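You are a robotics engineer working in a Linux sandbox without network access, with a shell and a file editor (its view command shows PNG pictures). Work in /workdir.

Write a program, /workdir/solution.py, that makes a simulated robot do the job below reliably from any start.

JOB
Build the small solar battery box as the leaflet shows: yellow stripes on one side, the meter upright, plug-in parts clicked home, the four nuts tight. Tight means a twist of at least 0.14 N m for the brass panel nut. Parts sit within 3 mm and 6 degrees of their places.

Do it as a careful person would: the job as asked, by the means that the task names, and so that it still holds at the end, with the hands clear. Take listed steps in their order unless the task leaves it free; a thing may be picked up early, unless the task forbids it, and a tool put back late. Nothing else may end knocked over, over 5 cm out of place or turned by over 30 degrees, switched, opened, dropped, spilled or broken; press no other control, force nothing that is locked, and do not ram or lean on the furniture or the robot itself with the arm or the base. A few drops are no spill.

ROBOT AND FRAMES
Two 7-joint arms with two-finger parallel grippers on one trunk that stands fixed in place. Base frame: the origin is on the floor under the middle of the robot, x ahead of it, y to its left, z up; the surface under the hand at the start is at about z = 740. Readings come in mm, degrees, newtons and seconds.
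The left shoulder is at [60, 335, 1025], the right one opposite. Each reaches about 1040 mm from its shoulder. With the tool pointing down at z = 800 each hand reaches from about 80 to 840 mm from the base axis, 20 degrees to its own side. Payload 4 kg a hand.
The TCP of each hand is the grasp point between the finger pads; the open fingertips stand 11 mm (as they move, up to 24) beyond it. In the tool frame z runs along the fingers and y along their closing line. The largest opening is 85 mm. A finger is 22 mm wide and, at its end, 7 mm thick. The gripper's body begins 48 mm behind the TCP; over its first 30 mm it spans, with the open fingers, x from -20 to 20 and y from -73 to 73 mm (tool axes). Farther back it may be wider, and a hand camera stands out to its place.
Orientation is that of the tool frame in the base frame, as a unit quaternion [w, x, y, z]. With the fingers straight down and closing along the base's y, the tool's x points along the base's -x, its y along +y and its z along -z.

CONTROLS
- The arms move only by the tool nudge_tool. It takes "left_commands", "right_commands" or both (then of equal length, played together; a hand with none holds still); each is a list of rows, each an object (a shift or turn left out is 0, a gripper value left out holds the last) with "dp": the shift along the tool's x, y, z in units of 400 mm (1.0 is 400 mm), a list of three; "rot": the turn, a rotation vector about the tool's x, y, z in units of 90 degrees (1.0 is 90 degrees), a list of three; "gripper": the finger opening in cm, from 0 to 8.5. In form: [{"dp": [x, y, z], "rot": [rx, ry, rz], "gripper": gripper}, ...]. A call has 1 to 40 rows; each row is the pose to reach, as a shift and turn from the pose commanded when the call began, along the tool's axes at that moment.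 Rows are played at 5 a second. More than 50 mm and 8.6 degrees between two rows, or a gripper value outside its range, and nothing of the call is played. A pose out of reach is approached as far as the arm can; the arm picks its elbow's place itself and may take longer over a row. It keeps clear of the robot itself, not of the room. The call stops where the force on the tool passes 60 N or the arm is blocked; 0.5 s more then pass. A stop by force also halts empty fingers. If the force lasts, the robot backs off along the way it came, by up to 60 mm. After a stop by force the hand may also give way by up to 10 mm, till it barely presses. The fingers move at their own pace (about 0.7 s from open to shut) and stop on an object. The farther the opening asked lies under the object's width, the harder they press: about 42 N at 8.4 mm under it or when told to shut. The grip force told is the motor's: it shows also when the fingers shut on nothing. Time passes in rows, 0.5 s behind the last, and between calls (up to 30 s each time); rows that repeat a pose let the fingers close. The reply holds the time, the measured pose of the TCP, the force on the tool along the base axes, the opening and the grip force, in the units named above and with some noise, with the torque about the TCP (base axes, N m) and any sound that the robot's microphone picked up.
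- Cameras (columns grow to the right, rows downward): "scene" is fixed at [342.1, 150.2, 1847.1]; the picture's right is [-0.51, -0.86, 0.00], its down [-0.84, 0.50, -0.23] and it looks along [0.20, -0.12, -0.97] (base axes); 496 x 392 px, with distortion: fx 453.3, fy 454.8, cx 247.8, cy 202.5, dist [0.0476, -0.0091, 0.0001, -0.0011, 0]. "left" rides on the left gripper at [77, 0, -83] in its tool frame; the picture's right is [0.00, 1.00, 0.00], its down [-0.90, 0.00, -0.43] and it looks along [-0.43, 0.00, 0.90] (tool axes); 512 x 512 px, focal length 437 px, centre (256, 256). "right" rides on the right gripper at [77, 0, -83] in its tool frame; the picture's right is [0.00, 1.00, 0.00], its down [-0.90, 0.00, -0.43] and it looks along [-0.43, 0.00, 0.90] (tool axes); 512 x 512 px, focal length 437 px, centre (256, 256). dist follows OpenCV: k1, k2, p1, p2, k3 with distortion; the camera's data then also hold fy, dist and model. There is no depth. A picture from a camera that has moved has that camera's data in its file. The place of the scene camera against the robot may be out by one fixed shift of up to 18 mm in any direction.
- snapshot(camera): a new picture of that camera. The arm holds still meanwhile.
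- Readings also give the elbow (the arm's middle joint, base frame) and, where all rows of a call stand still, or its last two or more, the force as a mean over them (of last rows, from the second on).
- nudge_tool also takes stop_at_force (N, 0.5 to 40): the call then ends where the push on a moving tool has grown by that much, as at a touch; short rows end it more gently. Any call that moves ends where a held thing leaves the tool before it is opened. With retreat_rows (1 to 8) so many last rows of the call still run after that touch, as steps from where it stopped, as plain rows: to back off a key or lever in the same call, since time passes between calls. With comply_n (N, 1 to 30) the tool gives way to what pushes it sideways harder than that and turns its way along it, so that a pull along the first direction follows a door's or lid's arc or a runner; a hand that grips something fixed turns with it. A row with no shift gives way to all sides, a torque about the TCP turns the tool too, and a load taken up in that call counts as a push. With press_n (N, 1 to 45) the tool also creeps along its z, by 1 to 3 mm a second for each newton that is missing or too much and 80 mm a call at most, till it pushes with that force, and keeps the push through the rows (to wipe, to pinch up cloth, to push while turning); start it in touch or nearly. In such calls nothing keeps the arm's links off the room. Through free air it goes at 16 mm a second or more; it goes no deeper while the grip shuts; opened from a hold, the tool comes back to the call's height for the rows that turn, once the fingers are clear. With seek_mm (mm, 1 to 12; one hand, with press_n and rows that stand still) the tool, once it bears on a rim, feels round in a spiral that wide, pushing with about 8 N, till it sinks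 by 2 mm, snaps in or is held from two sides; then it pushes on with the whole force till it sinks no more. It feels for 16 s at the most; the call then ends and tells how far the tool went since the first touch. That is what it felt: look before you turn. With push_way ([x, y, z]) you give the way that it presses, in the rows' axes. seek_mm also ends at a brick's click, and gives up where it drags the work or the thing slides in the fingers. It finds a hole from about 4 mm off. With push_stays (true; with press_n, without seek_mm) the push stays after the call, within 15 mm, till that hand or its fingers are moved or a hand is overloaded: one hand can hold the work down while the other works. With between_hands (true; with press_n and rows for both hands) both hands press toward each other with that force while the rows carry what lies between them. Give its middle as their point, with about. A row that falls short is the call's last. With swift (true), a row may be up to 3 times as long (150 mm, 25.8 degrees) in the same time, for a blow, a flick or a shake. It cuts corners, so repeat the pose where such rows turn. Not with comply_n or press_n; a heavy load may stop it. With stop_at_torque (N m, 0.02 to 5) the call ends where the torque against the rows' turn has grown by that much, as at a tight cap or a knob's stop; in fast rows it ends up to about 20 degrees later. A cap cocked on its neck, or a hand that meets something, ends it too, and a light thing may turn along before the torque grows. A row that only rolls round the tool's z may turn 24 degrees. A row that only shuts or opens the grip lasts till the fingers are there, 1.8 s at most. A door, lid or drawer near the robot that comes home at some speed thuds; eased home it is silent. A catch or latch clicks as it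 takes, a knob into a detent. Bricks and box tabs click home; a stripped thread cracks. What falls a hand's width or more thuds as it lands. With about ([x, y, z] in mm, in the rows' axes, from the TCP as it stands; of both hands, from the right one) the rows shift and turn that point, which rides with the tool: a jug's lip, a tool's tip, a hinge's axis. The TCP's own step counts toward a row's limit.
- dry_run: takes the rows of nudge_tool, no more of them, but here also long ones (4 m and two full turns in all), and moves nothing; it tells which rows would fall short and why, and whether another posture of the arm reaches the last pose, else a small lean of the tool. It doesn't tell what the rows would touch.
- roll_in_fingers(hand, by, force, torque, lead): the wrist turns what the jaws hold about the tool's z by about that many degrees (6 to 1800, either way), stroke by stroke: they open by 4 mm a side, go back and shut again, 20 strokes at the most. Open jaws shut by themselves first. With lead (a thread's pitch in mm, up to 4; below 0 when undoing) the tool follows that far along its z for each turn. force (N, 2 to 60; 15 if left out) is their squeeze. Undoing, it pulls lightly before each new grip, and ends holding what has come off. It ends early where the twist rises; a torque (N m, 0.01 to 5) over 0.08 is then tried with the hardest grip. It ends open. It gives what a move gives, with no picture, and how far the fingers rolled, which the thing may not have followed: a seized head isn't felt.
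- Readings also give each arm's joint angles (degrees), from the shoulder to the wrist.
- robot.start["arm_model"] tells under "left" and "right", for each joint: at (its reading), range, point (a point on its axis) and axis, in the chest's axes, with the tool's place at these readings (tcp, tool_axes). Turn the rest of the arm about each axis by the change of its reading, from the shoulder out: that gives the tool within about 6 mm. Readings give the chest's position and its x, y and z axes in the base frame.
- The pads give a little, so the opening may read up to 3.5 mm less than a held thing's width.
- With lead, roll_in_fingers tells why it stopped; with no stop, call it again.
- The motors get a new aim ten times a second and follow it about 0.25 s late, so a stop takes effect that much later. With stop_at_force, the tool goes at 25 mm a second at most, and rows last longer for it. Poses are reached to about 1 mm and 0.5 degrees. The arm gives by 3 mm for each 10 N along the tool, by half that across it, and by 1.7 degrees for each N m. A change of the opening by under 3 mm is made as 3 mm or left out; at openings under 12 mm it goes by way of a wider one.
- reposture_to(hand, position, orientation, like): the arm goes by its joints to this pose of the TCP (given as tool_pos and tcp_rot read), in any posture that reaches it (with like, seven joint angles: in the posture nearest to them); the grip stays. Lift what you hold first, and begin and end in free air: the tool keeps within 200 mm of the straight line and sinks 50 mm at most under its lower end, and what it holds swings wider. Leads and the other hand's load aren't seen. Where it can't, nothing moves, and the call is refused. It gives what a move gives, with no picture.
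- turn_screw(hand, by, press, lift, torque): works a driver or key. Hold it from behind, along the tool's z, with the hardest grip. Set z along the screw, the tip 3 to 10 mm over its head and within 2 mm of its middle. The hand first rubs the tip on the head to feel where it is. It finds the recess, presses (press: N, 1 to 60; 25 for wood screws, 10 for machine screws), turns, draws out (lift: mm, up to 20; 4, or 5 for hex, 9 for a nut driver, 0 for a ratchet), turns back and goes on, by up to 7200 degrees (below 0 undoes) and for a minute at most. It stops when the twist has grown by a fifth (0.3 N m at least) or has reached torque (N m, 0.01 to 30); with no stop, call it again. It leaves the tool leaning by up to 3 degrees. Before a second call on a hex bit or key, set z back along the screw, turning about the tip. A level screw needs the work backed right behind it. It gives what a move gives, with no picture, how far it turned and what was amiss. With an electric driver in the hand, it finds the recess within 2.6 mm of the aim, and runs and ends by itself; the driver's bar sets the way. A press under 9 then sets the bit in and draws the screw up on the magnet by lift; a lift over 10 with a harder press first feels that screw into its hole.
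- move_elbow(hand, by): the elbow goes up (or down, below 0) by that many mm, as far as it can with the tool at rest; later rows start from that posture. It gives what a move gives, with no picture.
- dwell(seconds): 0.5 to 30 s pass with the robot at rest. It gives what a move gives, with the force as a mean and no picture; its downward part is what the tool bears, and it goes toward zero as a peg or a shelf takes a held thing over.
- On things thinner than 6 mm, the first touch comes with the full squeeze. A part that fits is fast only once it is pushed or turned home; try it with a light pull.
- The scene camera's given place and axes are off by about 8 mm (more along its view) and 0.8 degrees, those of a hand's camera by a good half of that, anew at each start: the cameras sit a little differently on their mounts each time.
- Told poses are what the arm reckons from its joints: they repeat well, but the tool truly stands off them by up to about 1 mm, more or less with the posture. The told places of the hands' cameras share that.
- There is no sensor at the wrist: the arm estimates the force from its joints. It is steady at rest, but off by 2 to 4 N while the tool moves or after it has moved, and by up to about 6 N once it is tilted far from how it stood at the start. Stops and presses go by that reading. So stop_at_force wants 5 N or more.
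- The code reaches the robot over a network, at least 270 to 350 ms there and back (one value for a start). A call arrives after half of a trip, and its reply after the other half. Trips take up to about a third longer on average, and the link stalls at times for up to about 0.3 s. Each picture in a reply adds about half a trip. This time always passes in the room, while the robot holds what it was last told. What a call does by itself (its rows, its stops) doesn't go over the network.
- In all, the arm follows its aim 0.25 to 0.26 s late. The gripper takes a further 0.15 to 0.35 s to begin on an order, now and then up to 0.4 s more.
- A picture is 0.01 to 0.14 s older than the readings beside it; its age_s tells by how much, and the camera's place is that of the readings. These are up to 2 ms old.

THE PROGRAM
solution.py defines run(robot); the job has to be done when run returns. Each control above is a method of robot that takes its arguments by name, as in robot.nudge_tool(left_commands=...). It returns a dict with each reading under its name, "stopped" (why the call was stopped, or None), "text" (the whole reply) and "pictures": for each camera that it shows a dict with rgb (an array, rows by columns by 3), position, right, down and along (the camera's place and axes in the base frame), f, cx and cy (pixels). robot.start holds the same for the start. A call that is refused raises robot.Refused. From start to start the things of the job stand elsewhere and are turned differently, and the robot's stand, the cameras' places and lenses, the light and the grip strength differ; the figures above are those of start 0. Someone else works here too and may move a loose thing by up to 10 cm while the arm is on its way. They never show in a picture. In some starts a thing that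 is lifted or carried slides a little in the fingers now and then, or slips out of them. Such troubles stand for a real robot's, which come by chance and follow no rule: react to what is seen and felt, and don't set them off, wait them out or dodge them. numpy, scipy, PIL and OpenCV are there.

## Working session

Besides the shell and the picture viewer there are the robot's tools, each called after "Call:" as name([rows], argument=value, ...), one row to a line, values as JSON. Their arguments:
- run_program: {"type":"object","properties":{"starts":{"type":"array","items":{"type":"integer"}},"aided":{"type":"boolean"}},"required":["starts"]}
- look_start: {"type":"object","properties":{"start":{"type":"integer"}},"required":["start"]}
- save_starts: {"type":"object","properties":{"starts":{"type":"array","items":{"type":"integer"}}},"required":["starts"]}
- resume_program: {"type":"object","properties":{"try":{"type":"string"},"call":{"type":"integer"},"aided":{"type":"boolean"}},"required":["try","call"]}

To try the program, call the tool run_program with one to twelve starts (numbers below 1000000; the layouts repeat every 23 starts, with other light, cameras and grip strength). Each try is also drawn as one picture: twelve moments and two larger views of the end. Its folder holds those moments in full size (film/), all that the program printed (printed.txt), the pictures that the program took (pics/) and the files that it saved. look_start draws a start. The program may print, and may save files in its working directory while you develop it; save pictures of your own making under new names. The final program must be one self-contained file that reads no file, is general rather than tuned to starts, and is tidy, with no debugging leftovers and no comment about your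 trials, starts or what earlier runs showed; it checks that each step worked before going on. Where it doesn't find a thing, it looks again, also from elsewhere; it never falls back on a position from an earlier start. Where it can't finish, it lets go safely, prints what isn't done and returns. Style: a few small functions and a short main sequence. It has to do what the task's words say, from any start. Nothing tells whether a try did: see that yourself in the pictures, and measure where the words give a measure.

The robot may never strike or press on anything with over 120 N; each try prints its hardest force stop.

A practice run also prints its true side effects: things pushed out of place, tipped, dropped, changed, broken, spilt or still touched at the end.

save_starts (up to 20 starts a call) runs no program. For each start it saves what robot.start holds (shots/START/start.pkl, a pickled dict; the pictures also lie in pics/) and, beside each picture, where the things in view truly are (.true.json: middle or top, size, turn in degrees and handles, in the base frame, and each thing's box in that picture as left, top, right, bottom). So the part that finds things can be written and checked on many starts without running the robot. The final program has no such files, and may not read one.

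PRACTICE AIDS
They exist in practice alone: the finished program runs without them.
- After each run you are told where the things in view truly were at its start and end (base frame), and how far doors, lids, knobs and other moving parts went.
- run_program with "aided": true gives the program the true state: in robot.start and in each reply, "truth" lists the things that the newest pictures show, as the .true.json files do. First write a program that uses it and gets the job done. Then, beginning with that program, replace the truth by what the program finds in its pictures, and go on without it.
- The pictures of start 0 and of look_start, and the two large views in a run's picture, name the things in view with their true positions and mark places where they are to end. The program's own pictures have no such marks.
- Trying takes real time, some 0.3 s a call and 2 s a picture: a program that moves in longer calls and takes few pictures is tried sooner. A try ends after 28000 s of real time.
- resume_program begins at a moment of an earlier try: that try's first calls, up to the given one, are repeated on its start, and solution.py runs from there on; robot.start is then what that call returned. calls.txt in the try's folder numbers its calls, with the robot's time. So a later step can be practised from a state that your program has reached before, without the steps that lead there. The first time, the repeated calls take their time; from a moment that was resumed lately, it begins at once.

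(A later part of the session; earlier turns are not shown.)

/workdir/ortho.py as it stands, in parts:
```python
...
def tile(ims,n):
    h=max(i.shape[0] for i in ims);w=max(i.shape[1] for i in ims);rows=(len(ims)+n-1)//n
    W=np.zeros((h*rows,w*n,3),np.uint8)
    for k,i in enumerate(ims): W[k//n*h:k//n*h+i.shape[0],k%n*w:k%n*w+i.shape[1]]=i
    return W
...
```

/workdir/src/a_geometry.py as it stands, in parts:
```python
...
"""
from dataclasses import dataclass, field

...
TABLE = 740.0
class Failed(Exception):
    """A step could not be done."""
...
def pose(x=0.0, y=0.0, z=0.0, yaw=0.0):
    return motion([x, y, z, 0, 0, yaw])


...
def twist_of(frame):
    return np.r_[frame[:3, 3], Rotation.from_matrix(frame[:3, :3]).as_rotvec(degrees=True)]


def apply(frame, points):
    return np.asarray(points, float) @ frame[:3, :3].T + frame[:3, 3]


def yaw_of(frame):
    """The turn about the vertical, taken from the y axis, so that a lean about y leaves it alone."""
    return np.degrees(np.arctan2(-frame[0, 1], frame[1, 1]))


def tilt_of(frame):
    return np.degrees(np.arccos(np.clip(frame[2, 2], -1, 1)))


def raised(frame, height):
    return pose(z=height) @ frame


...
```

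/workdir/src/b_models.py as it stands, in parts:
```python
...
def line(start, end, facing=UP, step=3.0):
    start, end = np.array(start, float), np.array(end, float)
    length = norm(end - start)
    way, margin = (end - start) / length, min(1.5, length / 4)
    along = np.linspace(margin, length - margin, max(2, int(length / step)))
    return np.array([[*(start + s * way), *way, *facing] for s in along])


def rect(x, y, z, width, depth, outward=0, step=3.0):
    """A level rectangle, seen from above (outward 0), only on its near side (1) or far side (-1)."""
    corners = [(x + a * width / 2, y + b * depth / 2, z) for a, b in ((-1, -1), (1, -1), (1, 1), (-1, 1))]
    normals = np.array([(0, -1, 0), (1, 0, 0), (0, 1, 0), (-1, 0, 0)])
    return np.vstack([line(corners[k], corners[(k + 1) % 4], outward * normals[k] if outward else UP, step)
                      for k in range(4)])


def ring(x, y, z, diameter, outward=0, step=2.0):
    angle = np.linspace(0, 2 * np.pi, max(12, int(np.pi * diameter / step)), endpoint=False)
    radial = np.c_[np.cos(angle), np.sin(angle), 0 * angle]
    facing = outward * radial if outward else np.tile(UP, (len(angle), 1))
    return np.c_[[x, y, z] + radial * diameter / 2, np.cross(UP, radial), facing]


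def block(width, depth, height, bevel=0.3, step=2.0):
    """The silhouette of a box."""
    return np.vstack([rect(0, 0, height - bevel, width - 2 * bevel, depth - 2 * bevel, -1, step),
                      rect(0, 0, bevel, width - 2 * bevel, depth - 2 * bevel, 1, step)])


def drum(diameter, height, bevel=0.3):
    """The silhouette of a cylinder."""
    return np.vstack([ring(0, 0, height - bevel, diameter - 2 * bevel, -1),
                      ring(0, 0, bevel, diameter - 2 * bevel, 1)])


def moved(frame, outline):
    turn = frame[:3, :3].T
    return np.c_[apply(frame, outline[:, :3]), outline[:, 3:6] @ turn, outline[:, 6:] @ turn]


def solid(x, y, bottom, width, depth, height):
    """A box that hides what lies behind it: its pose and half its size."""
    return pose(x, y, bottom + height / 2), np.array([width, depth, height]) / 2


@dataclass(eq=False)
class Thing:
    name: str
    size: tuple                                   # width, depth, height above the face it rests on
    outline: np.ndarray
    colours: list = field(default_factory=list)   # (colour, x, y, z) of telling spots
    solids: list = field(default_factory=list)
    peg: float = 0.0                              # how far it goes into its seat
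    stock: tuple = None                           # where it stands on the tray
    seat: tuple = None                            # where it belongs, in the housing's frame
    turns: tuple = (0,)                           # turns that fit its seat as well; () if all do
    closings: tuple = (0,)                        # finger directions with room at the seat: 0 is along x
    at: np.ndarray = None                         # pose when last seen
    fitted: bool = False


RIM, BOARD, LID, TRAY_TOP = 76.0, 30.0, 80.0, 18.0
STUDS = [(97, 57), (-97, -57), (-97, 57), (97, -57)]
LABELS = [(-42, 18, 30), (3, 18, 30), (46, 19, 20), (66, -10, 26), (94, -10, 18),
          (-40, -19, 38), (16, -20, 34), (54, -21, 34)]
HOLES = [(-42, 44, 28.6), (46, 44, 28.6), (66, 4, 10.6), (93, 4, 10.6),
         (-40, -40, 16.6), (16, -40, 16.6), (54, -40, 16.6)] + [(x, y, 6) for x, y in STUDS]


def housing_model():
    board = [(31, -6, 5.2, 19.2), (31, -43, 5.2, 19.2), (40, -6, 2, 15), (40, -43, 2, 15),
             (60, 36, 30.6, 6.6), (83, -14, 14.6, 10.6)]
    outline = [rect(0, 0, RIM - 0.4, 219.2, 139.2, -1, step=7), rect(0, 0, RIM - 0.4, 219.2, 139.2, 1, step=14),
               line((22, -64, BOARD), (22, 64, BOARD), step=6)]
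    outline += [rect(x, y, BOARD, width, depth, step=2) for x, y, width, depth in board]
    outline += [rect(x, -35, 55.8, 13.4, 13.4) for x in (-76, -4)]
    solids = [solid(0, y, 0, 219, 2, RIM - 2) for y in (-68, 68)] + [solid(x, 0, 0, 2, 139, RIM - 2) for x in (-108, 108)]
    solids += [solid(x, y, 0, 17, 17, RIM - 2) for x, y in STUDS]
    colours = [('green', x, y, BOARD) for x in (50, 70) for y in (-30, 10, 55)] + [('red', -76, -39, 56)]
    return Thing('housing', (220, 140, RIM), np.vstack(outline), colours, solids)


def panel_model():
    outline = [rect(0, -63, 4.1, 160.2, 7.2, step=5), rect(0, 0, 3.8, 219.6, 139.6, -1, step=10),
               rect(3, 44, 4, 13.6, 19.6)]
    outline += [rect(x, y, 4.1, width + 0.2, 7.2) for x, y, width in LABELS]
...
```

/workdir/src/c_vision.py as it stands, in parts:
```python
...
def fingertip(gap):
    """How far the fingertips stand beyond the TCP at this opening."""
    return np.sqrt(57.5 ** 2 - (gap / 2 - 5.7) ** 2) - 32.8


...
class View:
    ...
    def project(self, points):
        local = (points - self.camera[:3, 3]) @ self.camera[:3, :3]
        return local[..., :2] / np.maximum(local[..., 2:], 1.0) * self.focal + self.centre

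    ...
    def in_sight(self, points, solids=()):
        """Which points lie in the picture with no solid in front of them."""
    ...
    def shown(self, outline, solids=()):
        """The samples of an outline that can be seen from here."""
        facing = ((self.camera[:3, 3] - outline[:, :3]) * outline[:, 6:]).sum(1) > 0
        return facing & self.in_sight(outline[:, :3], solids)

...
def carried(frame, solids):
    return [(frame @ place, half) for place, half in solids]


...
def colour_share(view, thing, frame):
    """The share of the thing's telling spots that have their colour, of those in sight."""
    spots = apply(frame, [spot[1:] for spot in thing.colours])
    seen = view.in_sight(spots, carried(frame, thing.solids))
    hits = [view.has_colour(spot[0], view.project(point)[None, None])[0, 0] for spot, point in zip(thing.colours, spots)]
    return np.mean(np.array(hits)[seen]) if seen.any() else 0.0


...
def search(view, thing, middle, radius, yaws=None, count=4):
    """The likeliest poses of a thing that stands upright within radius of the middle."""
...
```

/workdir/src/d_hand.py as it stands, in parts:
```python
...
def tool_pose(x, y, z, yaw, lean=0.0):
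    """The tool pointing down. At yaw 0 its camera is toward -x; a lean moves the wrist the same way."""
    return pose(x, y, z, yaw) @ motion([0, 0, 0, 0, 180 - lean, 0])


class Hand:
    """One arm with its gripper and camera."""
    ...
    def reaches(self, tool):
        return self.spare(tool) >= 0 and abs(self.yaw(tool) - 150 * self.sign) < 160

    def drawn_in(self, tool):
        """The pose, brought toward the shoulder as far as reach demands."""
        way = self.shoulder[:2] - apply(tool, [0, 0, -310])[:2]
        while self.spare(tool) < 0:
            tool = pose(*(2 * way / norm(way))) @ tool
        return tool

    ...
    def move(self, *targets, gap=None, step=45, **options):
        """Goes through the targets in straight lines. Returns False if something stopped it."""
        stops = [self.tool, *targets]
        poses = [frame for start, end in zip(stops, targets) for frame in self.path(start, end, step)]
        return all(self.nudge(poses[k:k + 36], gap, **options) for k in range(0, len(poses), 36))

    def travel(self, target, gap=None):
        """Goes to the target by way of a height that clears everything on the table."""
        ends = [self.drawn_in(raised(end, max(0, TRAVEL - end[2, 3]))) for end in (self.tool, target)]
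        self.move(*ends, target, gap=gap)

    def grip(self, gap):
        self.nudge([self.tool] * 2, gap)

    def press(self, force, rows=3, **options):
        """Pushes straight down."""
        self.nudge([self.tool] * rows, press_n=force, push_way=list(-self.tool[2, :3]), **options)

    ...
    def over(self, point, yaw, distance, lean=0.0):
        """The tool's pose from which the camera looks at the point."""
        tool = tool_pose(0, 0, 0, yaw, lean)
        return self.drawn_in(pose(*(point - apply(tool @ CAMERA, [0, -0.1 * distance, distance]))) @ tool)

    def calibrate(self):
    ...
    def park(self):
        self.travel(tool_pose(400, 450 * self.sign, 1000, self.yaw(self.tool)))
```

```bash
cd /workdir && python3 - <<'EOF'
s=open('src/b_models.py').read()
a=s.index("@dataclass(eq=False)")
s=s[:a]+'''@dataclass(eq=False)
class Thing:
    name: str
    size: tuple                                   # width, depth, height above the face it rests on
    outline: np.ndarray
    colours: list = field(default_factory=list)   # (colour, x, y, z) of telling spots
    solids: list = field(default_factory=list)
    turns: tuple = (0,)                           # turns that fit its seat as well; () if all do
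    peg: float = 0.0                              # how far it goes into its seat
    stock: tuple = None                           # where it stands on the tray
    seat: tuple = None                            # where it belongs: the host's name, x, y, z
    closings: tuple = (0,)                        # finger directions with room at the seat: 0 is along x
    tips: float = 2.0                             # height of the fingertips when it is held
    at: np.ndarray = None                         # pose when last seen
    host: str = None                              # what it rides on now
    place: np.ndarray = None                      # its pose on that host


RIM, BOARD, LID, TRAY_TOP = 76.0, 30.0, 4.0, 18.0
STUDS = [(97, 57), (-97, -57), (-97, 57), (97, -57)]
LABELS = [(-42, 18, 30), (3, 18, 30), (46, 19, 20), (66, -10, 26), (94, -10, 18),
          (-40, -19, 38), (16, -20, 34), (54, -21, 34)]
HOLES = [(-42, 44, 28.6), (46, 44, 28.6), (66, 4, 10.6), (93, 4, 10.6),
         (-40, -40, 16.6), (16, -40, 16.6), (54, -40, 16.6)] + [(x, y, 6) for x, y in STUDS]


def housing_model():
    board = [(31, -6, 5.2, 19.2), (31, -43, 5.2, 19.2), (40, -6, 2, 15), (40, -43, 2, 15),
             (60, 36, 30.6, 6.6), (83, -14, 14.6, 10.6)]
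    outline = [rect(0, 0, RIM - 0.4, 219.2, 139.2, -1, step=7), rect(0, 0, RIM - 0.4, 219.2, 139.2, 1, step=14),
               line((22, -64, BOARD), (22, 64, BOARD), step=6)]
    outline += [rect(x, y, BOARD, width, depth, step=2) for x, y, width, depth in board]
    outline += [rect(x, -35, 55.8, 13.4, 13.4) for x in (-76, -4)]
    solids = [solid(0, y, 0, 219, 2, RIM - 2) for y in (-68, 68)] + [solid(x, 0, 0, 2, 139, RIM - 2) for x in (-108, 108)]
    solids += [solid(x, y, 0, 17, 17, RIM - 2) for x, y in STUDS]
    colours = [('green', x, y, BOARD) for x in (50, 70) for y in (-30, 10, 55)] + [('red', -76, -39, 56)]
    return Thing('housing', (220, 140, RIM), np.vstack(outline), colours, solids)


def tray_model():
    colours = [('wood', x, y, TRAY_TOP) for x in (-60, 60) for y in (25, 145)]
    return Thing('tray', (260, 224, TRAY_TOP), rect(10, 88, TRAY_TOP, 260, 224, step=8), colours)


def panel_model():
    outline = [rect(0, -63, LID + 0.1, 160.2, 7.2, step=5), rect(0, 0, LID - 0.2, 219.6, 139.6, -1, step=10),
               rect(3, 44, LID, 13.6, 19.6)]
    outline += [rect(x, y, LID + 0.1, width + 0.2, 7.2) for x, y, width in LABELS]
    outline += [ring(x, y, LID, diameter, step=4) for x, y, diameter in HOLES]
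    colours = [('yellow', x, -63, LID) for x in (-60, 0, 60)] + [('green', x, 30, LID) for x in (-80, 80)]
    return Thing('panel', (82, 13, 34), np.vstack(outline), colours, [solid(0, 0, LID, 83, 14, 30)],
                 peg=14, seat=('housing', 0, 0, RIM), closings=(90,), tips=10)


def battery_model():
    outline = [block(97, 43, 52, 0.5, step=4), rect(-36, -12, 52.2, 18, 17, step=2), rect(36, -12, 52.2, 18, 17, step=2)]
    colours = [('red', x, -8, 52) for x in (-41, -36, -31)] + [('grey', x, 8, 52) for x in (-30, 0, 30)]
    return Thing('battery', (97, 43, 52), np.vstack(outline), colours,
                 peg=8, seat=('housing', -40, 17, 4), closings=(90,), tips=31)


def link_model(name, colour, x):
    outline = [block(14, 54, 15), rect(0, 0, 15, 6.5, 2, step=1.5)]
    if colour == 'red':
        outline.append(rect(0, 0, 15, 2, 6.5, step=1.5))
    colours = [(colour, 0, y, 15) for y in (-22, -10, 10, 22)]
    return Thing(name, (14, 54, 15), np.vstack(outline), colours, turns=(0, 180), peg=6, seat=('housing', x, -15, 56), tips=3)


def insert_model(name, colour, size, outline, peg, stock, seat, turns, closings=(0,), tips=2.0):
    spots = [(colour, side * size[0] / 3, 0, size[2]) for side in (-1, 1)]
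    return Thing(name, size, np.vstack(outline), spots, [], turns, peg, (*stock, TRAY_TOP), seat, closings, tips,
                 host='tray', place=pose(*stock, TRAY_TOP))


def kit():
    """All parts of the box, in the order of the leaflet."""
    dial = ring(0, 0, 11, 31.2)
    meter = [drum(37, 11, 0.6), dial[dial[:, 1] > -4], line((-14, -5, 11), (14, -5, 11), step=1.5)]
    usb = [drum(35, 11, 0.6)] + [rect(0, y, 11, 14.8, 6, step=1.5) for y in (-4.5, 4.5)]
    rocker = [block(17, 24, 11), rect(0, 0, 13.5, 11.6, 19, -1, step=2)]
    jack = [drum(22, 12, 0.5), ring(0, 0, 12, 10.2, step=1.2)]
    lamp = [drum(13, 12), ring(0, 0, 13.5, 8, -1)]
    nut = [drum(19.6, 13.6), ring(0, 0, 13.6, 5.3)]
    fuse = [block(6, 19, 17.5, 0.2, step=1.5)]
    once, twice, any_way, both = (0,), (0, 180), (), (0, 90)

    def board(x, y):
        return 'housing', x, y, BOARD

    def panel(x, y):
        return 'panel', x, y, LID

    return [
        battery_model(), link_model('black link', 'grey', -4), link_model('red link', 'red', -76),
        insert_model('relay', 'grey', (24, 24, 25), [block(24, 24, 25)], 8, (110, 173), board(83, -14), once, (90,), 8),
        insert_model('controller', 'blue', (50, 24, 28), [block(50, 24, 28)], 8, (-70, 110), board(60, 36), once, both, 11),
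        insert_model('orange fuse', 'orange', (6, 19, 17.5), fuse, 7, (-90, 54), board(40, -43), twice, tips=6),
        insert_model('purple fuse', 'purple', (6, 19, 17.5), fuse, 7, (30, 54), board(40, -6), twice, tips=6),
        panel_model(),
        *(insert_model(f'nut {k + 1}', 'yellow', (20, 20, 14), nut, 10, (x, 0), panel(*stud), any_way, both, 3)
          for k, (x, stud) in enumerate(zip((30, -30, -90, 90), STUDS))),
        insert_model('usb socket', 'teal', (35, 35, 11), usb, 12, (-15, 173), panel(46, 44), once),
        insert_model('rocker', 'red', (17, 24, 14), rocker, 12, (52, 173), panel(3, 44), once),
        insert_model('meter', 'grey', (37, 37, 11), meter, 12, (-85, 173), panel(-42, 44), once),
        insert_model('white jack', 'grey', (22, 22, 12), jack, 12, (11, 114), panel(54, -40), any_way, both),
        insert_model('black jack', 'grey', (22, 22, 12), jack, 12, (118, 114), panel(16, -40), any_way, (90,)),
        insert_model('yellow jack', 'yellow', (22, 22, 12), jack, 12, (64, 114), panel(-40, -40), any_way, both),
        insert_model('blue lamp', 'blue', (13, 13, 14), lamp, 12, (-30, 54), panel(93, 4), any_way, (90,)),
        insert_model('green lamp', 'green', (13, 13, 14), lamp, 12, (90, 54), panel(66, 4), any_way, (90,))]


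def laden(thing, riders):
    """The look of a thing with the parts that ride on it."""
    outline, solids = thing.outline, list(thing.solids)
    for part in riders:
        width, depth, height = part.size
        outline = outline[(abs(apply(inv(part.place), outline[:, :3])) > [width / 2, depth / 2, 1]).any(1)]
        solids += carried(part.place, [solid(0, 0, 0, 0.7 * width, 0.7 * depth, height - 3)])
    outline = np.vstack([outline] + [moved(part.place, part.outline) for part in riders])
    return replace(thing, outline=outline, solids=solids)
'''
open('src/b_models.py','w').write(s)
s=open('src/a_geometry.py').read().replace("dataclass, field","dataclass, field, replace");open('src/a_geometry.py','w').write(s)
EOF
cat > src/e_bench.py <<'EOF'
# ---------------------------------------------------------------- the bench

class Bench:
    """The hands, the things, and what is known of where they are."""

    def __init__(self, robot):
        self.hands = [Hand(robot, 'left'), Hand(robot, 'right')]
        self.parts = kit()
        self.things = {thing.name: thing for thing in [housing_model(), tray_model(), *self.parts]}
        self.busy = None

    def where(self, thing):
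        return self.where(self.things[thing.host]) @ thing.place if thing.host else thing.at

    def seat_of(self, part):
        return self.where(self.things[part.seat[0]]) @ pose(*part.seat[1:])

    def model(self, thing):
        return laden(thing, [part for part in self.parts if part.host == thing.name])

    def note(self, thing, frame):
        """Remembers where a thing was seen; what it is fixed to has gone with it."""
        if thing.host:
            self.note(self.things[thing.host], frame @ inv(thing.place))
        else:
            thing.at = frame

    def use(self, hand):
        if self.busy not in (None, hand):
            self.busy.park()
        self.busy = hand

    def see(self, view, thing):
        """Fits the thing near where it was last seen."""
        model = self.model(thing)
        frame, share = fit(view, model, self.where(thing))
        if share > 0.7:
            self.note(thing, frame)
        return share > 0.7

    def spot(self, view, thing, middle, radius):
        """Searches a picture for a thing."""
        model = self.model(thing)
        fits = [fit(view, model, guess) for guess in search(view, model, middle, radius)]
        fits = [(share, frame) for frame, share in fits if colour_share(view, model, frame) > 0.6
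                and view.in_sight(apply(frame, model.outline[:, :3])).mean() > 0.6]
        share, frame = max(fits, key=lambda entry: entry[0], default=(0, None))
        if share > 0.72:
            self.note(thing, frame)
        return share > 0.72

    def survey(self, things):
        """Looks over the table, from place to place, till all the things are found."""
        missing = list(things)
        for x, y in ((560, 380), (560, 130), (660, -180), (480, 520), (480, 0), (700, 250), (660, -60), (660, -330)):
            hand = self.hands[y < -50]
            self.use(hand)
            middle = np.array([x, y, TABLE])
            hand.travel(hand.over(middle, 12 * hand.sign, 380, -15), gap=85)
            view = hand.view()
            missing = [thing for thing in missing if not self.spot(view, thing, middle, 220)]
            if not missing:
                return
        raise Failed('cannot find ' + ', '.join(thing.name for thing in missing))

    def plan(self, part):
        """The hand, its pose in the part's frame, and the part's turn in its seat."""
        options = []
        start, seat = self.where(part), self.seat_of(part)
        for hand in self.hands:
            for closing in part.closings:
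                for yaw in (closing + 90, closing + 270):
                    for turn in part.turns or (0, 90, 180, 270):
                        for lean in range(-24, 25, 3):
                            width = part.size[closing // 90]
                            height = part.tips + fingertip(width) * np.cos(np.radians(lean)) + 9 * abs(np.sin(np.radians(lean)))
                            grasp = pose(yaw=-turn) @ tool_pose(0, 0, part.tips, yaw, lean)
                            grasp = raised(grasp, 9 * abs(np.sin(np.radians(lean)))) @ pose(z=-fingertip(width))
                            ends = [start @ grasp, seat @ pose(yaw=turn) @ grasp]
                            if all(hand.reaches(raised(end, lift)) for end in ends for lift in (0, 40)):
                                cost = abs(lean) + 2 * (hand is not self.busy) + abs(hand.yaw(ends[0]) - hand.yaw(ends[1])) / 90
                                cost += abs(hand.yaw(ends[1]) - 170 * hand.sign) / 90
                                options.append((cost, hand, grasp, turn, width))
        if not options:
            raise Failed(f'no arm can bring the {part.name} to its place')
        return min(options, key=lambda option: option[0])[1:]
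EOF
cat > dbg.py <<'EOF'


# ================= DEV ONLY
import pickle, time, os
np.set_printoptions(precision=2, suppress=True, linewidth=200)
STD = ('time', 'left', 'right', 'chest', 'truth')
class Spy:
    def __init__(s, robot):
        s.r = robot; s.start = robot.start; s.Refused = robot.Refused; s.n = 0; s.truth = robot.start.get('truth'); s.verbose = False
    def __getattr__(s, name):
        def call(**kw):
            out = getattr(s.r, name)(**kw); s.n += 1
            if out.get('truth'): s.truth = out['truth']
            if name == 'snapshot': return out
            side = kw.get('hand') or ('left' if 'left_commands' in kw else 'right')
            extra = [l for l in out['text'].split('\n') if l.strip() and not l.startswith(STD)]
            opts = {k: v for k, v in kw.items() if 'commands' not in k and k not in ('push_way', 'hand')}
            if extra or out['stopped'] or s.verbose or 'press_n' in kw or name != 'nudge_tool':
                print(f"  #{s.n} t{out.get('time')} {name} {side[0]} {opts} pos{out.get(side+'_tool_pos')} F{out.get(side+'_wrist_force')} M{out.get(side+'_moment')} gap{out.get(side+'_finger_gap')} {out['stopped'] or ''} {' | '.join(extra)[:400]}")
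            return out
        return call
def tw(f): return np.r_[f[:3, 3], yaw_of(f), tilt_of(f)].round(2)
def keep(name, *things): pickle.dump(things, open(f'{name}.pkl', 'wb'))
def dump_view(name, hand, view, items):
    im = cv2.resize(np.clip(view.image, 0, 255).astype(np.uint8), None, fx=2, fy=2, interpolation=cv2.INTER_CUBIC)
    for th, fr in items:
        o = moved(fr, th.outline); o = o[view.shown(o, carried(fr, th.solids))]
        for u in (view.project(o[:, :3]) + .5) * 2 - .5: cv2.circle(im, tuple(np.round(u).astype(int)), 1, (255, 0, 255), -1)
    cv2.imwrite(f'{name}.jpg', im[..., ::-1])
    keep(name, np.clip(view.image, 0, 255).astype(np.float16), view.camera, view.solids, hand.tool, hand.gap, [(th.name, fr) for th, fr in items])
EOF
cat > x1.py <<'EOF'
def level(f): return pose(*f[:3,3],yaw_of(f))
def look_pose(hand,tool,point,dist):
    tool=pose(*-tool[:3,3])@tool
    return hand.drawn_in(pose(*(point-apply(tool@CAMERA,[0,0.05*dist,dist])))@tool)
def take(b,part):
    hand,grasp,turn,width=b.plan(part);b.use(hand)
    at=b.where(part);print('TAKE',part.name,hand.side,'yaw',hand.yaw(at@grasp).round(),'lean',(180-tilt_of(grasp)).round(),'turn',turn)
    hand.travel(look_pose(hand,at@grasp,at[:3,3]+[0,0,part.size[2]],180 if part.size[0]<60 else 200),gap=min(85,width+20))
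    v=hand.view();items=[]
    if part.host:
        ok=b.see(v,b.things[part.host]);items.append((b.model(b.things[part.host]),b.where(b.things[part.host])))
    at,sh=fit(v,part,b.where(part),(2,2,0,0,0,2 if part.turns else 0) if part.host else LEVEL);print(' fit',tw(inv(b.where(part))@at),round(sh,2))
    dump_view(f'take_{part.name}',hand,v,items+[(part,at)])
    if not part.host: at[2,3]=TABLE
    target=at@grasp
    hand.move(raised(target,part.size[2]+15))
    hand.move(raised(target,part.size[2]-part.tips+5))
    hand.move(target,stop_at_force=10)
    e0=twist_of(inv(target)@hand.tool)
    hand.grip(0)
    hold=inv(hand.tool)@at
    print(' err',e0,'gap',hand.gap,'F',hand.reading[hand.side+'_wrist_force'],'hold',twist_of(hold@grasp))
    hand.hold=inv(grasp);hand.load=part;part.host=None
    hand.move(raised(hand.tool,20),step=10)
    return hand,turn
def put(b,hand,part,turn,force,seek=3):
    host=b.things[part.seat[0]]
    seat=b.seat_of(part)@pose(yaw=turn);tool=seat@inv(hand.hold)
    lp=look_pose(hand,tool,seat[:3,3],190)
    lp=hand.drawn_in(raised(lp,max(0,TABLE+130-(lp@hand.hold)[2,3])))
    hand.travel(lp)
    v=hand.view()
    T=v.camera@inv(hand.mount)
    inh,sh=fit(v,part,T@hand.hold,(2,2,.7,2,2,2 if part.turns else 0));print(' inhand',twist_of(inv(T@hand.hold)@inh),round(sh,2),'gap',hand.gap)
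    v2=hand.view() if 0 else v
    import copy
    v2=copy.copy(v);v2.solids=v.solids+carried(inh,[solid(0,0,-part.peg,*part.size[:2],part.size[2]+part.peg)] if part.name!='panel' else [solid(0,0,0,222,142,4)])
    old=b.where(host);m=b.model(host);f,s2=fit(v2,m,old);print(' host',tw(inv(old)@f),round(s2,2),tw(f))
    if s2>.7 and part.name!='panel': b.note(host,f)
    dump_view(f'put_{part.name}',hand,v,[(m,f),(part,inh)])
    seat=b.seat_of(part)@pose(yaw=turn);target=seat@inv(hand.hold)
    hand.move(hand.drawn_in(raised(target,(lp[2,3]-target[2,3]))),raised(target,part.peg+12))
    hand.move(raised(target,part.peg+2),stop_at_force=8)
    print(' above',twist_of(inv(raised(target,part.peg+2))@hand.tool),'F',hand.reading[hand.side+'_wrist_force'])
    if force:
        hand.press(force,**({'seek_mm':seek} if seek else {}))
        print(' seated',twist_of(inv(seat)@hand.tool@hand.hold))
    return seat
def release(b,hand,part,turn):
    hand.grip(hand.gap+8);print(' open',hand.gap,hand.tool[:3,3],'F',hand.reading[hand.side+'_wrist_force'])
    hand.move(raised(hand.tool,15),step=10);hand.move(hand.drawn_in(raised(hand.tool,45)))
    part.host=part.seat[0];part.place=pose(*part.seat[1:],turn);hand.load=None
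def check(b,hand,part):
    at=b.where(part);lp=look_pose(hand,hand.tool,at[:3,3],190);hand.move(hand.drawn_in(raised(lp,max(0,TABLE+150-lp[2,3]))),gap=60)
    v=hand.view();host=b.things[part.host];ok=b.see(v,host);at=b.where(part)
    f,sh=fit(v,part,at,(2,2,3,0,0,3 if part.turns else 0));print(' check',ok,twist_of(inv(at)@f),round(sh,2))
    dump_view(f'chk_{part.name}',hand,v,[(b.model(host),b.where(host)),(part,f)])
def run(robot):
    robot=Spy(robot);b=Bench(robot)
    for h in b.hands[::-1]: h.calibrate()
    b.hands[1].park()
    b.survey([t for t in b.things.values() if not t.host])
    for t in b.things.values():
        if not t.host: print(t.name,tw(t.at))
    for part in b.parts[:3]:
        hand,turn=take(b,part);put(b,hand,part,turn,12 if part.name=='battery' else 25);release(b,hand,part,turn);check(b,hand,part)
    keep('state',[h.mount for h in b.hands],{n:(t.at,t.host,t.place) for n,t in b.things.items()})
EOF
cat > build.sh <<'EOF'
#!/bin/bash
# build.sh [extra files]: concatenates the sources into solution.py
cd /workdir; python3 - "$@" <<'PY'
import glob,sys
parts=[open(f).read().strip('\n') for f in sorted(glob.glob('src/*.py'))+sys.argv[1:]]
open('solution.py','w').write('\n\n\n'.join(parts)+'\n')
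PY
python3 -m pyflakes solution.py 2>/dev/null; python3 -c "import ast;ast.parse(open('solution.py').read())"
EOF
chmod +x build.sh; ./build.sh dbg.py x1.py
```

```text
(no output)
```

Call:
run_program(starts=[0], aided=true)

```text
start 0: the program ran to its end; ended at 216 s after 74 calls; force stops 0; side effects: none; picture: runs/010_start0/film.png
truly, at the start (base frame, mm): green project housing middle [663.0, 86.0, 785.0], turned -78.0 degrees; small lead battery middle [473.0, 389.0, 769.0], turned -78.0 degrees; green top panel middle [625.0, 352.0, 757.0], turned -84.0 degrees; red terminal link middle [449.0, 296.0, 747.0], turned -148.0 degrees; black terminal link middle [512.0, 230.0, 747.0], turned 106.0 degrees; plug-in charge controller middle [686.0, -96.0, 768.0], turned -81.0 degrees; cut-off relay middle [776.0, -265.0, 766.0], turned -81.0 degrees; purple blade fuse middle [646.0, -204.0, 764.0], turned -81.0 degrees; orange blade fuse middle [628.0, -85.0, 764.0], turned -81.0 degrees; brass panel nut middle [574.0, -93.0, 765.0], turned -81.0 degrees; brass panel nut middle [584.0, -153.0, 765.0], turned -81.0 degrees; brass panel nut middle [593.0, -212.0, 765.0], turned -81.0 degrees; brass panel nut middle [602.0, -271.0, 765.0], turned -81.0 degrees; round volt meter middle [746.0, -72.0, 757.0], turned -81.0 degrees; teal usb insert middle [757.0, -141.0, 757.0], turned -81.0 degrees; red rocker insert middle [767.0, -207.0, 759.0], turned -81.0 degrees
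truly, at the end (base frame, mm): green project housing middle [660.0, 94.0, 785.0], turned -78.0 degrees; green top panel middle [625.0, 352.0, 757.0], turned -84.0 degrees; red terminal link middle [670.0, 182.0, 769.0], turned -37.0 degrees; black terminal link middle [520.0, 165.0, 747.0], turned 136.0 degrees; plug-in charge controller middle [686.0, -96.0, 768.0], turned -81.0 degrees; cut-off relay middle [776.0, -265.0, 766.0], turned -81.0 degrees; purple blade fuse middle [646.0, -204.0, 764.0], turned -81.0 degrees; orange blade fuse middle [628.0, -85.0, 764.0], turned -81.0 degrees; brass panel nut middle [574.0, -93.0, 765.0], turned -81.0 degrees; brass panel nut middle [584.0, -153.0, 765.0], turned -81.0 degrees; brass panel nut middle [593.0, -212.0, 765.0], turned -81.0 degrees; brass panel nut middle [602.0, -271.0, 765.0], turned -81.0 degrees; round volt meter middle [746.0, -72.0, 757.0], turned -81.0 degrees; teal usb insert middle [757.0, -141.0, 757.0], turned -81.0 degrees; red rocker insert middle [767.0, -207.0, 759.0], turned -81.0 degrees; yellow jack insert middle [711.0, -228.0, 758.0], turned -81.0 degrees
] gap4.0 stopped in row 5 (left hand): the held thing left the tool; the commanded pose is now the measured one stopped in row 5 (left hand): the held thing left the tool; the commanded pose is now the measured one
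 inhand [ 0.27  0.82 -0.06 -0.6   0.85 -1.22] 0.19 gap 4.0
 host [ 0.  0.  0. -0.  0.] 0.0 [663.46  85.55 740.1  -78.08   0.  ]
 above [ 0.49 -0.38  0.29  0.14  0.18 -0.17] F [-0.1, -0.7, 1.5]
  #35 t131.8 nudge_tool l {'press_n': 12, 'seek_mm': 3} pos[671.3, 125.5, 768.2] F[4.1, 4.1, 7.1] M[-0.01, 0.48, -0.16] gap0.0  the left tool went since the first touch: [-0.9, -2.1, 0.0]
 seated [  2.6   -0.32 -29.38   0.81  -0.08   0.42]
 open 8.1 [671.4 125.4 768.7] F [1.7, 0.2, 0.3]
 check False [-0.09  1.23  2.95  0.    0.   -0.85] 0.35
TAKE black link left yaw 196.0 lean 0.0 turn 180
 fit [-0.25 -0.5   1.2   0.14  0.  ] 0.92
 err [ 0.54  0.02  0.49 -0.19 -0.26  0.06] gap 0.0 F [0.0, -0.1, 0.6] hold [-0.63 -0.05 -0.18  0.19  0.26 -0.06]
 inhand [-1.81  0.03 -0.   -0.   -0.46 -0.51] 0.19 gap 0.0
 host [ 0.73  0.92 -0.2  -0.2   0.  ] 0.61 [664.51  85.02 739.9  -78.27   0.  ]
 above [ 0.02 -0.34 -0.41  0.04 -0.34 -0.12] F [0.7, -0.2, 0.4]
  #52 t179.1 nudge_tool l {'press_n': 25, 'seek_mm': 3} pos[647.9, 89.7, 774.7] F[-3.8, -8.3, 5.9] M[0.2, 0.07, -0.05] gap0.0  the left tool went since the first touch: [-2.0, 2.8, 0.0]
 seated [  3.06  -0.61 -49.09   0.05   0.46  -0.33]
 open 8.1 [647.7  89.3 774.9] F [-0.5, -4.1, -0.9]
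 check False [-1.41  0.4   0.68  0.    0.   -2.71] 0.2
TAKE red link left yaw 122.0 lean 0.0 turn 180
 fit [ 0.04 -0.22  0.97  0.32  0.  ] 0.73
 err [-0.48 -0.59 -0.01  0.2  -0.11  0.24] gap 13.9 F [-0.1, 0.6, -0.5] hold [ 0.4   0.54 -0.09 -0.26  0.01 -0.24]
 inhand [0.15 0.48 0.31 1.29 0.28 0.1 ] 0.79 gap 13.9
 host [-1.32 -0.49  0.59 -2.2   0.  ] 0.21 [662.71  86.74 740.69 -80.27   0.  ]
 above [-0.23 -0.25 -0.21  0.09  0.24 -0.12] F [0.2, -0.5, 1.0]
  #69 t209.6 nudge_tool l {'press_n': 25, 'seek_mm': 3} pos[634.9, 156.5, 823.7] F[-0.2, -0.2, 1.3] M[-0.17, -0.14, 0.08] gap13.9 stopped in row 3 (left hand): it sank and bears again, or is held from two sides; the commanded pose is now the measured one the left tool went since the first touch: [1.6, -0.5, -6.8] | stopped in row 3 (left hand): it sank and bears again, or is held from two sides; the commanded pose is now the measured one
 seated [-0.59 -0.84 -0.07  1.82 -0.19  0.25]
 open 22.0 [634.8 156.5 823.7] F [-0.5, -0.1, 0.8]
 check False [-0.89  0.09  2.47  0.    0.   -0.51] 0.19
```

```bash
cd /workdir && cut -c1-330 runs/010_start0/printed.txt; cat runs/010_start0/calls.txt | cut -c1-150 | head -45; ls runs/010_start0
```

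```text
housing [663.46  85.55 740.1  -78.08   0.  ]
tray [ 588.12 -182.16  739.85  -81.25    0.  ]
battery [473.75 388.47 740.4  -78.2    0.  ]
black link [513.22 230.57 740.82 106.47   0.  ]
red link [450.5  295.94 740.54  31.77   0.  ]
panel [625.84 352.41 740.33 -83.63   0.  ]
TAKE battery left yaw 102.0 lean 0.0 turn 0
 fit [-0.01 -0.24  0.26  0.14  0.  ] 0.99
 err [-0.07 -0.01 -0.51  0.02 -0.16 -0.16] gap 42.8 F [-0.6, -0.9, 1.1] hold [ 0.07  0.01  0.51 -0.02  0.16  0.16]
  #31 t106.9 nudge_tool l {} pos[506.2, 344.7, 931.1] F[0.0, -0.4, 0.5] M[-0.1, 0.07, -0.16] gap4.0 stopped in row 5 (left hand): the held thing left the tool; the commanded pose is now the measured one stopped in row 5 (left hand): the held thing left the tool; the commanded pose is now the measured one
 inhand [ 0.27  0.82 -0.06 -0.6   0.85 -1.22] 0.19 gap 4.0
 host [ 0.  0.  0. -0.  0.] 0.0 [663.46  85.55 740.1  -78.08   0.  ]
 above [ 0.49 -0.38  0.29  0.14  0.18 -0.17] F [-0.1, -0.7, 1.5]
  #35 t131.8 nudge_tool l {'press_n': 12, 'seek_mm': 3} pos[671.3, 125.5, 768.2] F[4.1, 4.1, 7.1] M[-0.01, 0.48, -0.16] gap0.0  the left tool went since the first touch: [-0.9, -2.1, 0.0]
 seated [  2.6   -0.32 -29.38   0.81  -0.08   0.42]
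 open 8.1 [671.4 125.4 768.7] F [1.7, 0.2, 0.3]
 check False [-0.09  1.23  2.95  0.    0.   -0.85] 0.35
TAKE black link left yaw 196.0 lean 0.0 turn 180
 fit [-0.25 -0.5   1.2   0.14  0.  ] 0.92
 err [ 0.54  0.02  0.49 -0.19 -0.26  0.06] gap 0.0 F [0.0, -0.1, 0.6] hold [-0.63 -0.05 -0.18  0.19  0.26 -0.06]
 inhand [-1.81  0.03 -0.   -0.   -0.46 -0.51] 0.19 gap 0.0
 host [ 0.73  0.92 -0.2  -0.2   0.  ] 0.61 [664.51  85.02 739.9  -78.27   0.  ]
 above [ 0.02 -0.34 -0.41  0.04 -0.34 -0.12] F [0.7, -0.2, 0.4]
  #52 t179.1 nudge_tool l {'press_n': 25, 'seek_mm': 3} pos[647.9, 89.7, 774.7] F[-3.8, -8.3, 5.9] M[0.2, 0.07, -0.05] gap0.0  the left tool went since the first touch: [-2.0, 2.8, 0.0]
 seated [  3.06  -0.61 -49.09   0.05   0.46  -0.33]
 open 8.1 [647.7  89.3 774.9] F [-0.5, -4.1, -0.9]
 check False [-1.41  0.4   0.68  0.    0.   -2.71] 0.2
TAKE red link left yaw 122.0 lean 0.0 turn 180
 fit [ 0.04 -0.22  0.97  0.32  0.  ] 0.73
 err [-0.48 -0.59 -0.01  0.2  -0.11  0.24] gap 13.9 F [-0.1, 0.6, -0.5] hold [ 0.4   0.54 -0.09 -0.26  0.01 -0.24]
 inhand [0.15 0.48 0.31 1.29 0.28 0.1 ] 0.79 gap 13.9
 host [-1.32 -0.49  0.59 -2.2   0.  ] 0.21 [662.71  86.74 740.69 -80.27   0.  ]
 above [-0.23 -0.25 -0.21  0.09  0.24 -0.12] F [0.2, -0.5, 1.0]
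  #69 t209.6 nudge_tool l {'press_n': 25, 'seek_mm': 3} pos[634.9, 156.5, 823.7] F[-0.2, -0.2, 1.3] M[-0.17, -0.14, 0.08] gap13.9 stopped in row 3 (left hand): it sank and bears again, or is held from two sides; the commanded pose is now the measured one the left tool went since the first touch: [1.6, -0.5, -6.8] | stopped in ro
 seated [-0.59 -0.84 -0.07  1.82 -0.19  0.25]
 open 22.0 [634.8 156.5 823.7] F [-0.5, -0.1, 0.8]
 check False [-0.89  0.09  2.47  0.    0.   -0.51] 0.19
1 2.4 s nudge_tool
2 3.7 s nudge_tool
3 4.1 s snapshot
4 6.3 s nudge_tool
5 6.6 s snapshot
6 8.7 s nudge_tool
7 9.1 s snapshot
8 16.6 s nudge_tool
9 18.0 s nudge_tool
10 18.4 s snapshot
11 20.6 s nudge_tool
12 21.1 s snapshot
13 22.9 s nudge_tool
14 23.3 s snapshot
15 30.2 s nudge_tool
16 34.3 s nudge_tool
17 34.7 s snapshot
18 59.8 s nudge_tool
19 60.2 s snapshot
20 75.6 s nudge_tool
21 79.7 s nudge_tool
22 80.1 s snapshot
23 91.8 s nudge_tool
24 96.1 s nudge_tool
25 96.5 s snapshot
26 97.9 s nudge_tool
27 99.2 s nudge_tool
28 101.1 s nudge_tool
29 103.5 s nudge_tool
30 105.1 s nudge_tool
31 106.9 s nudge_tool
32 107.3 s snapshot
33 110.6 s nudge_tool
34 111.9 s nudge_tool
35 131.8 s nudge_tool
36 134.0 s nudge_tool
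37 135.4 s nudge_tool
38 136.7 s nudge_tool
39 138.5 s nudge_tool
40 138.9 s snapshot
41 143.3 s nudge_tool
42 143.8 s snapshot
43 145.1 s nudge_tool
44 146.2 s nudge_tool
45 147.7 s nudge_tool
calls.txt
chk_battery.jpg
chk_battery.pkl
chk_black link.jpg
chk_black link.pkl
chk_red link.jpg
chk_red link.pkl
film
film.png
pics
printed.txt
put_battery.jpg
put_battery.pkl
put_black link.jpg
put_black link.pkl
put_red link.jpg
put_red link.pkl
solution.py
state.pkl
take_battery.jpg
take_battery.pkl
take_black link.jpg
take_black link.pkl
take_red link.jpg
take_red link.pkl
```

View /workdir/runs/010_start0/film.png

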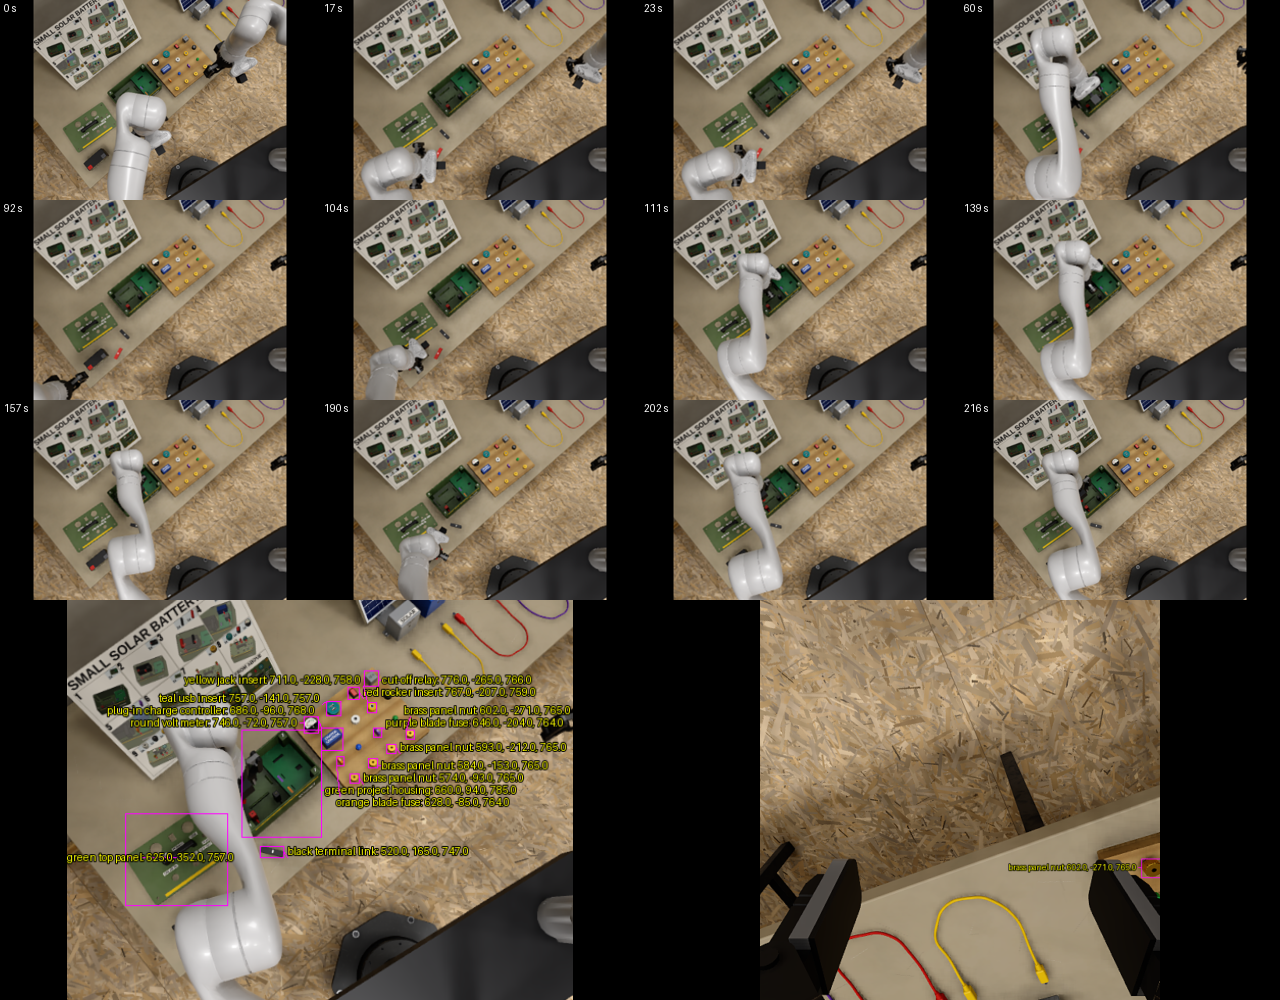

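```bash
cd /workdir && ls runs/010_start0/film; python3 - <<'EOF'
import cv2,glob,numpy as np
from ortho import tile
r='runs/010_start0/'
fs=sorted(glob.glob(r+'film/*'))
ims=[cv2.resize(cv2.imread(f)[100:392,30:330],(512,498)) for f in (fs[4],fs[8],fs[10])]+[cv2.resize(cv2.imread(r+n+'.jpg'),(512,512),interpolation=cv2.INTER_AREA) for n in ('take_battery','take_black link','put_red link')]
cv2.imwrite('pics/m.png',tile(ims,3))
EOF
```

```text
00_0s.png
01_17s.png
02_23s.png
03_60s.png
04_92s.png
05_104s.png
06_111s.png
07_139s.png
08_157s.png
09_190s.png
10_202s.png
11_216s.png
```

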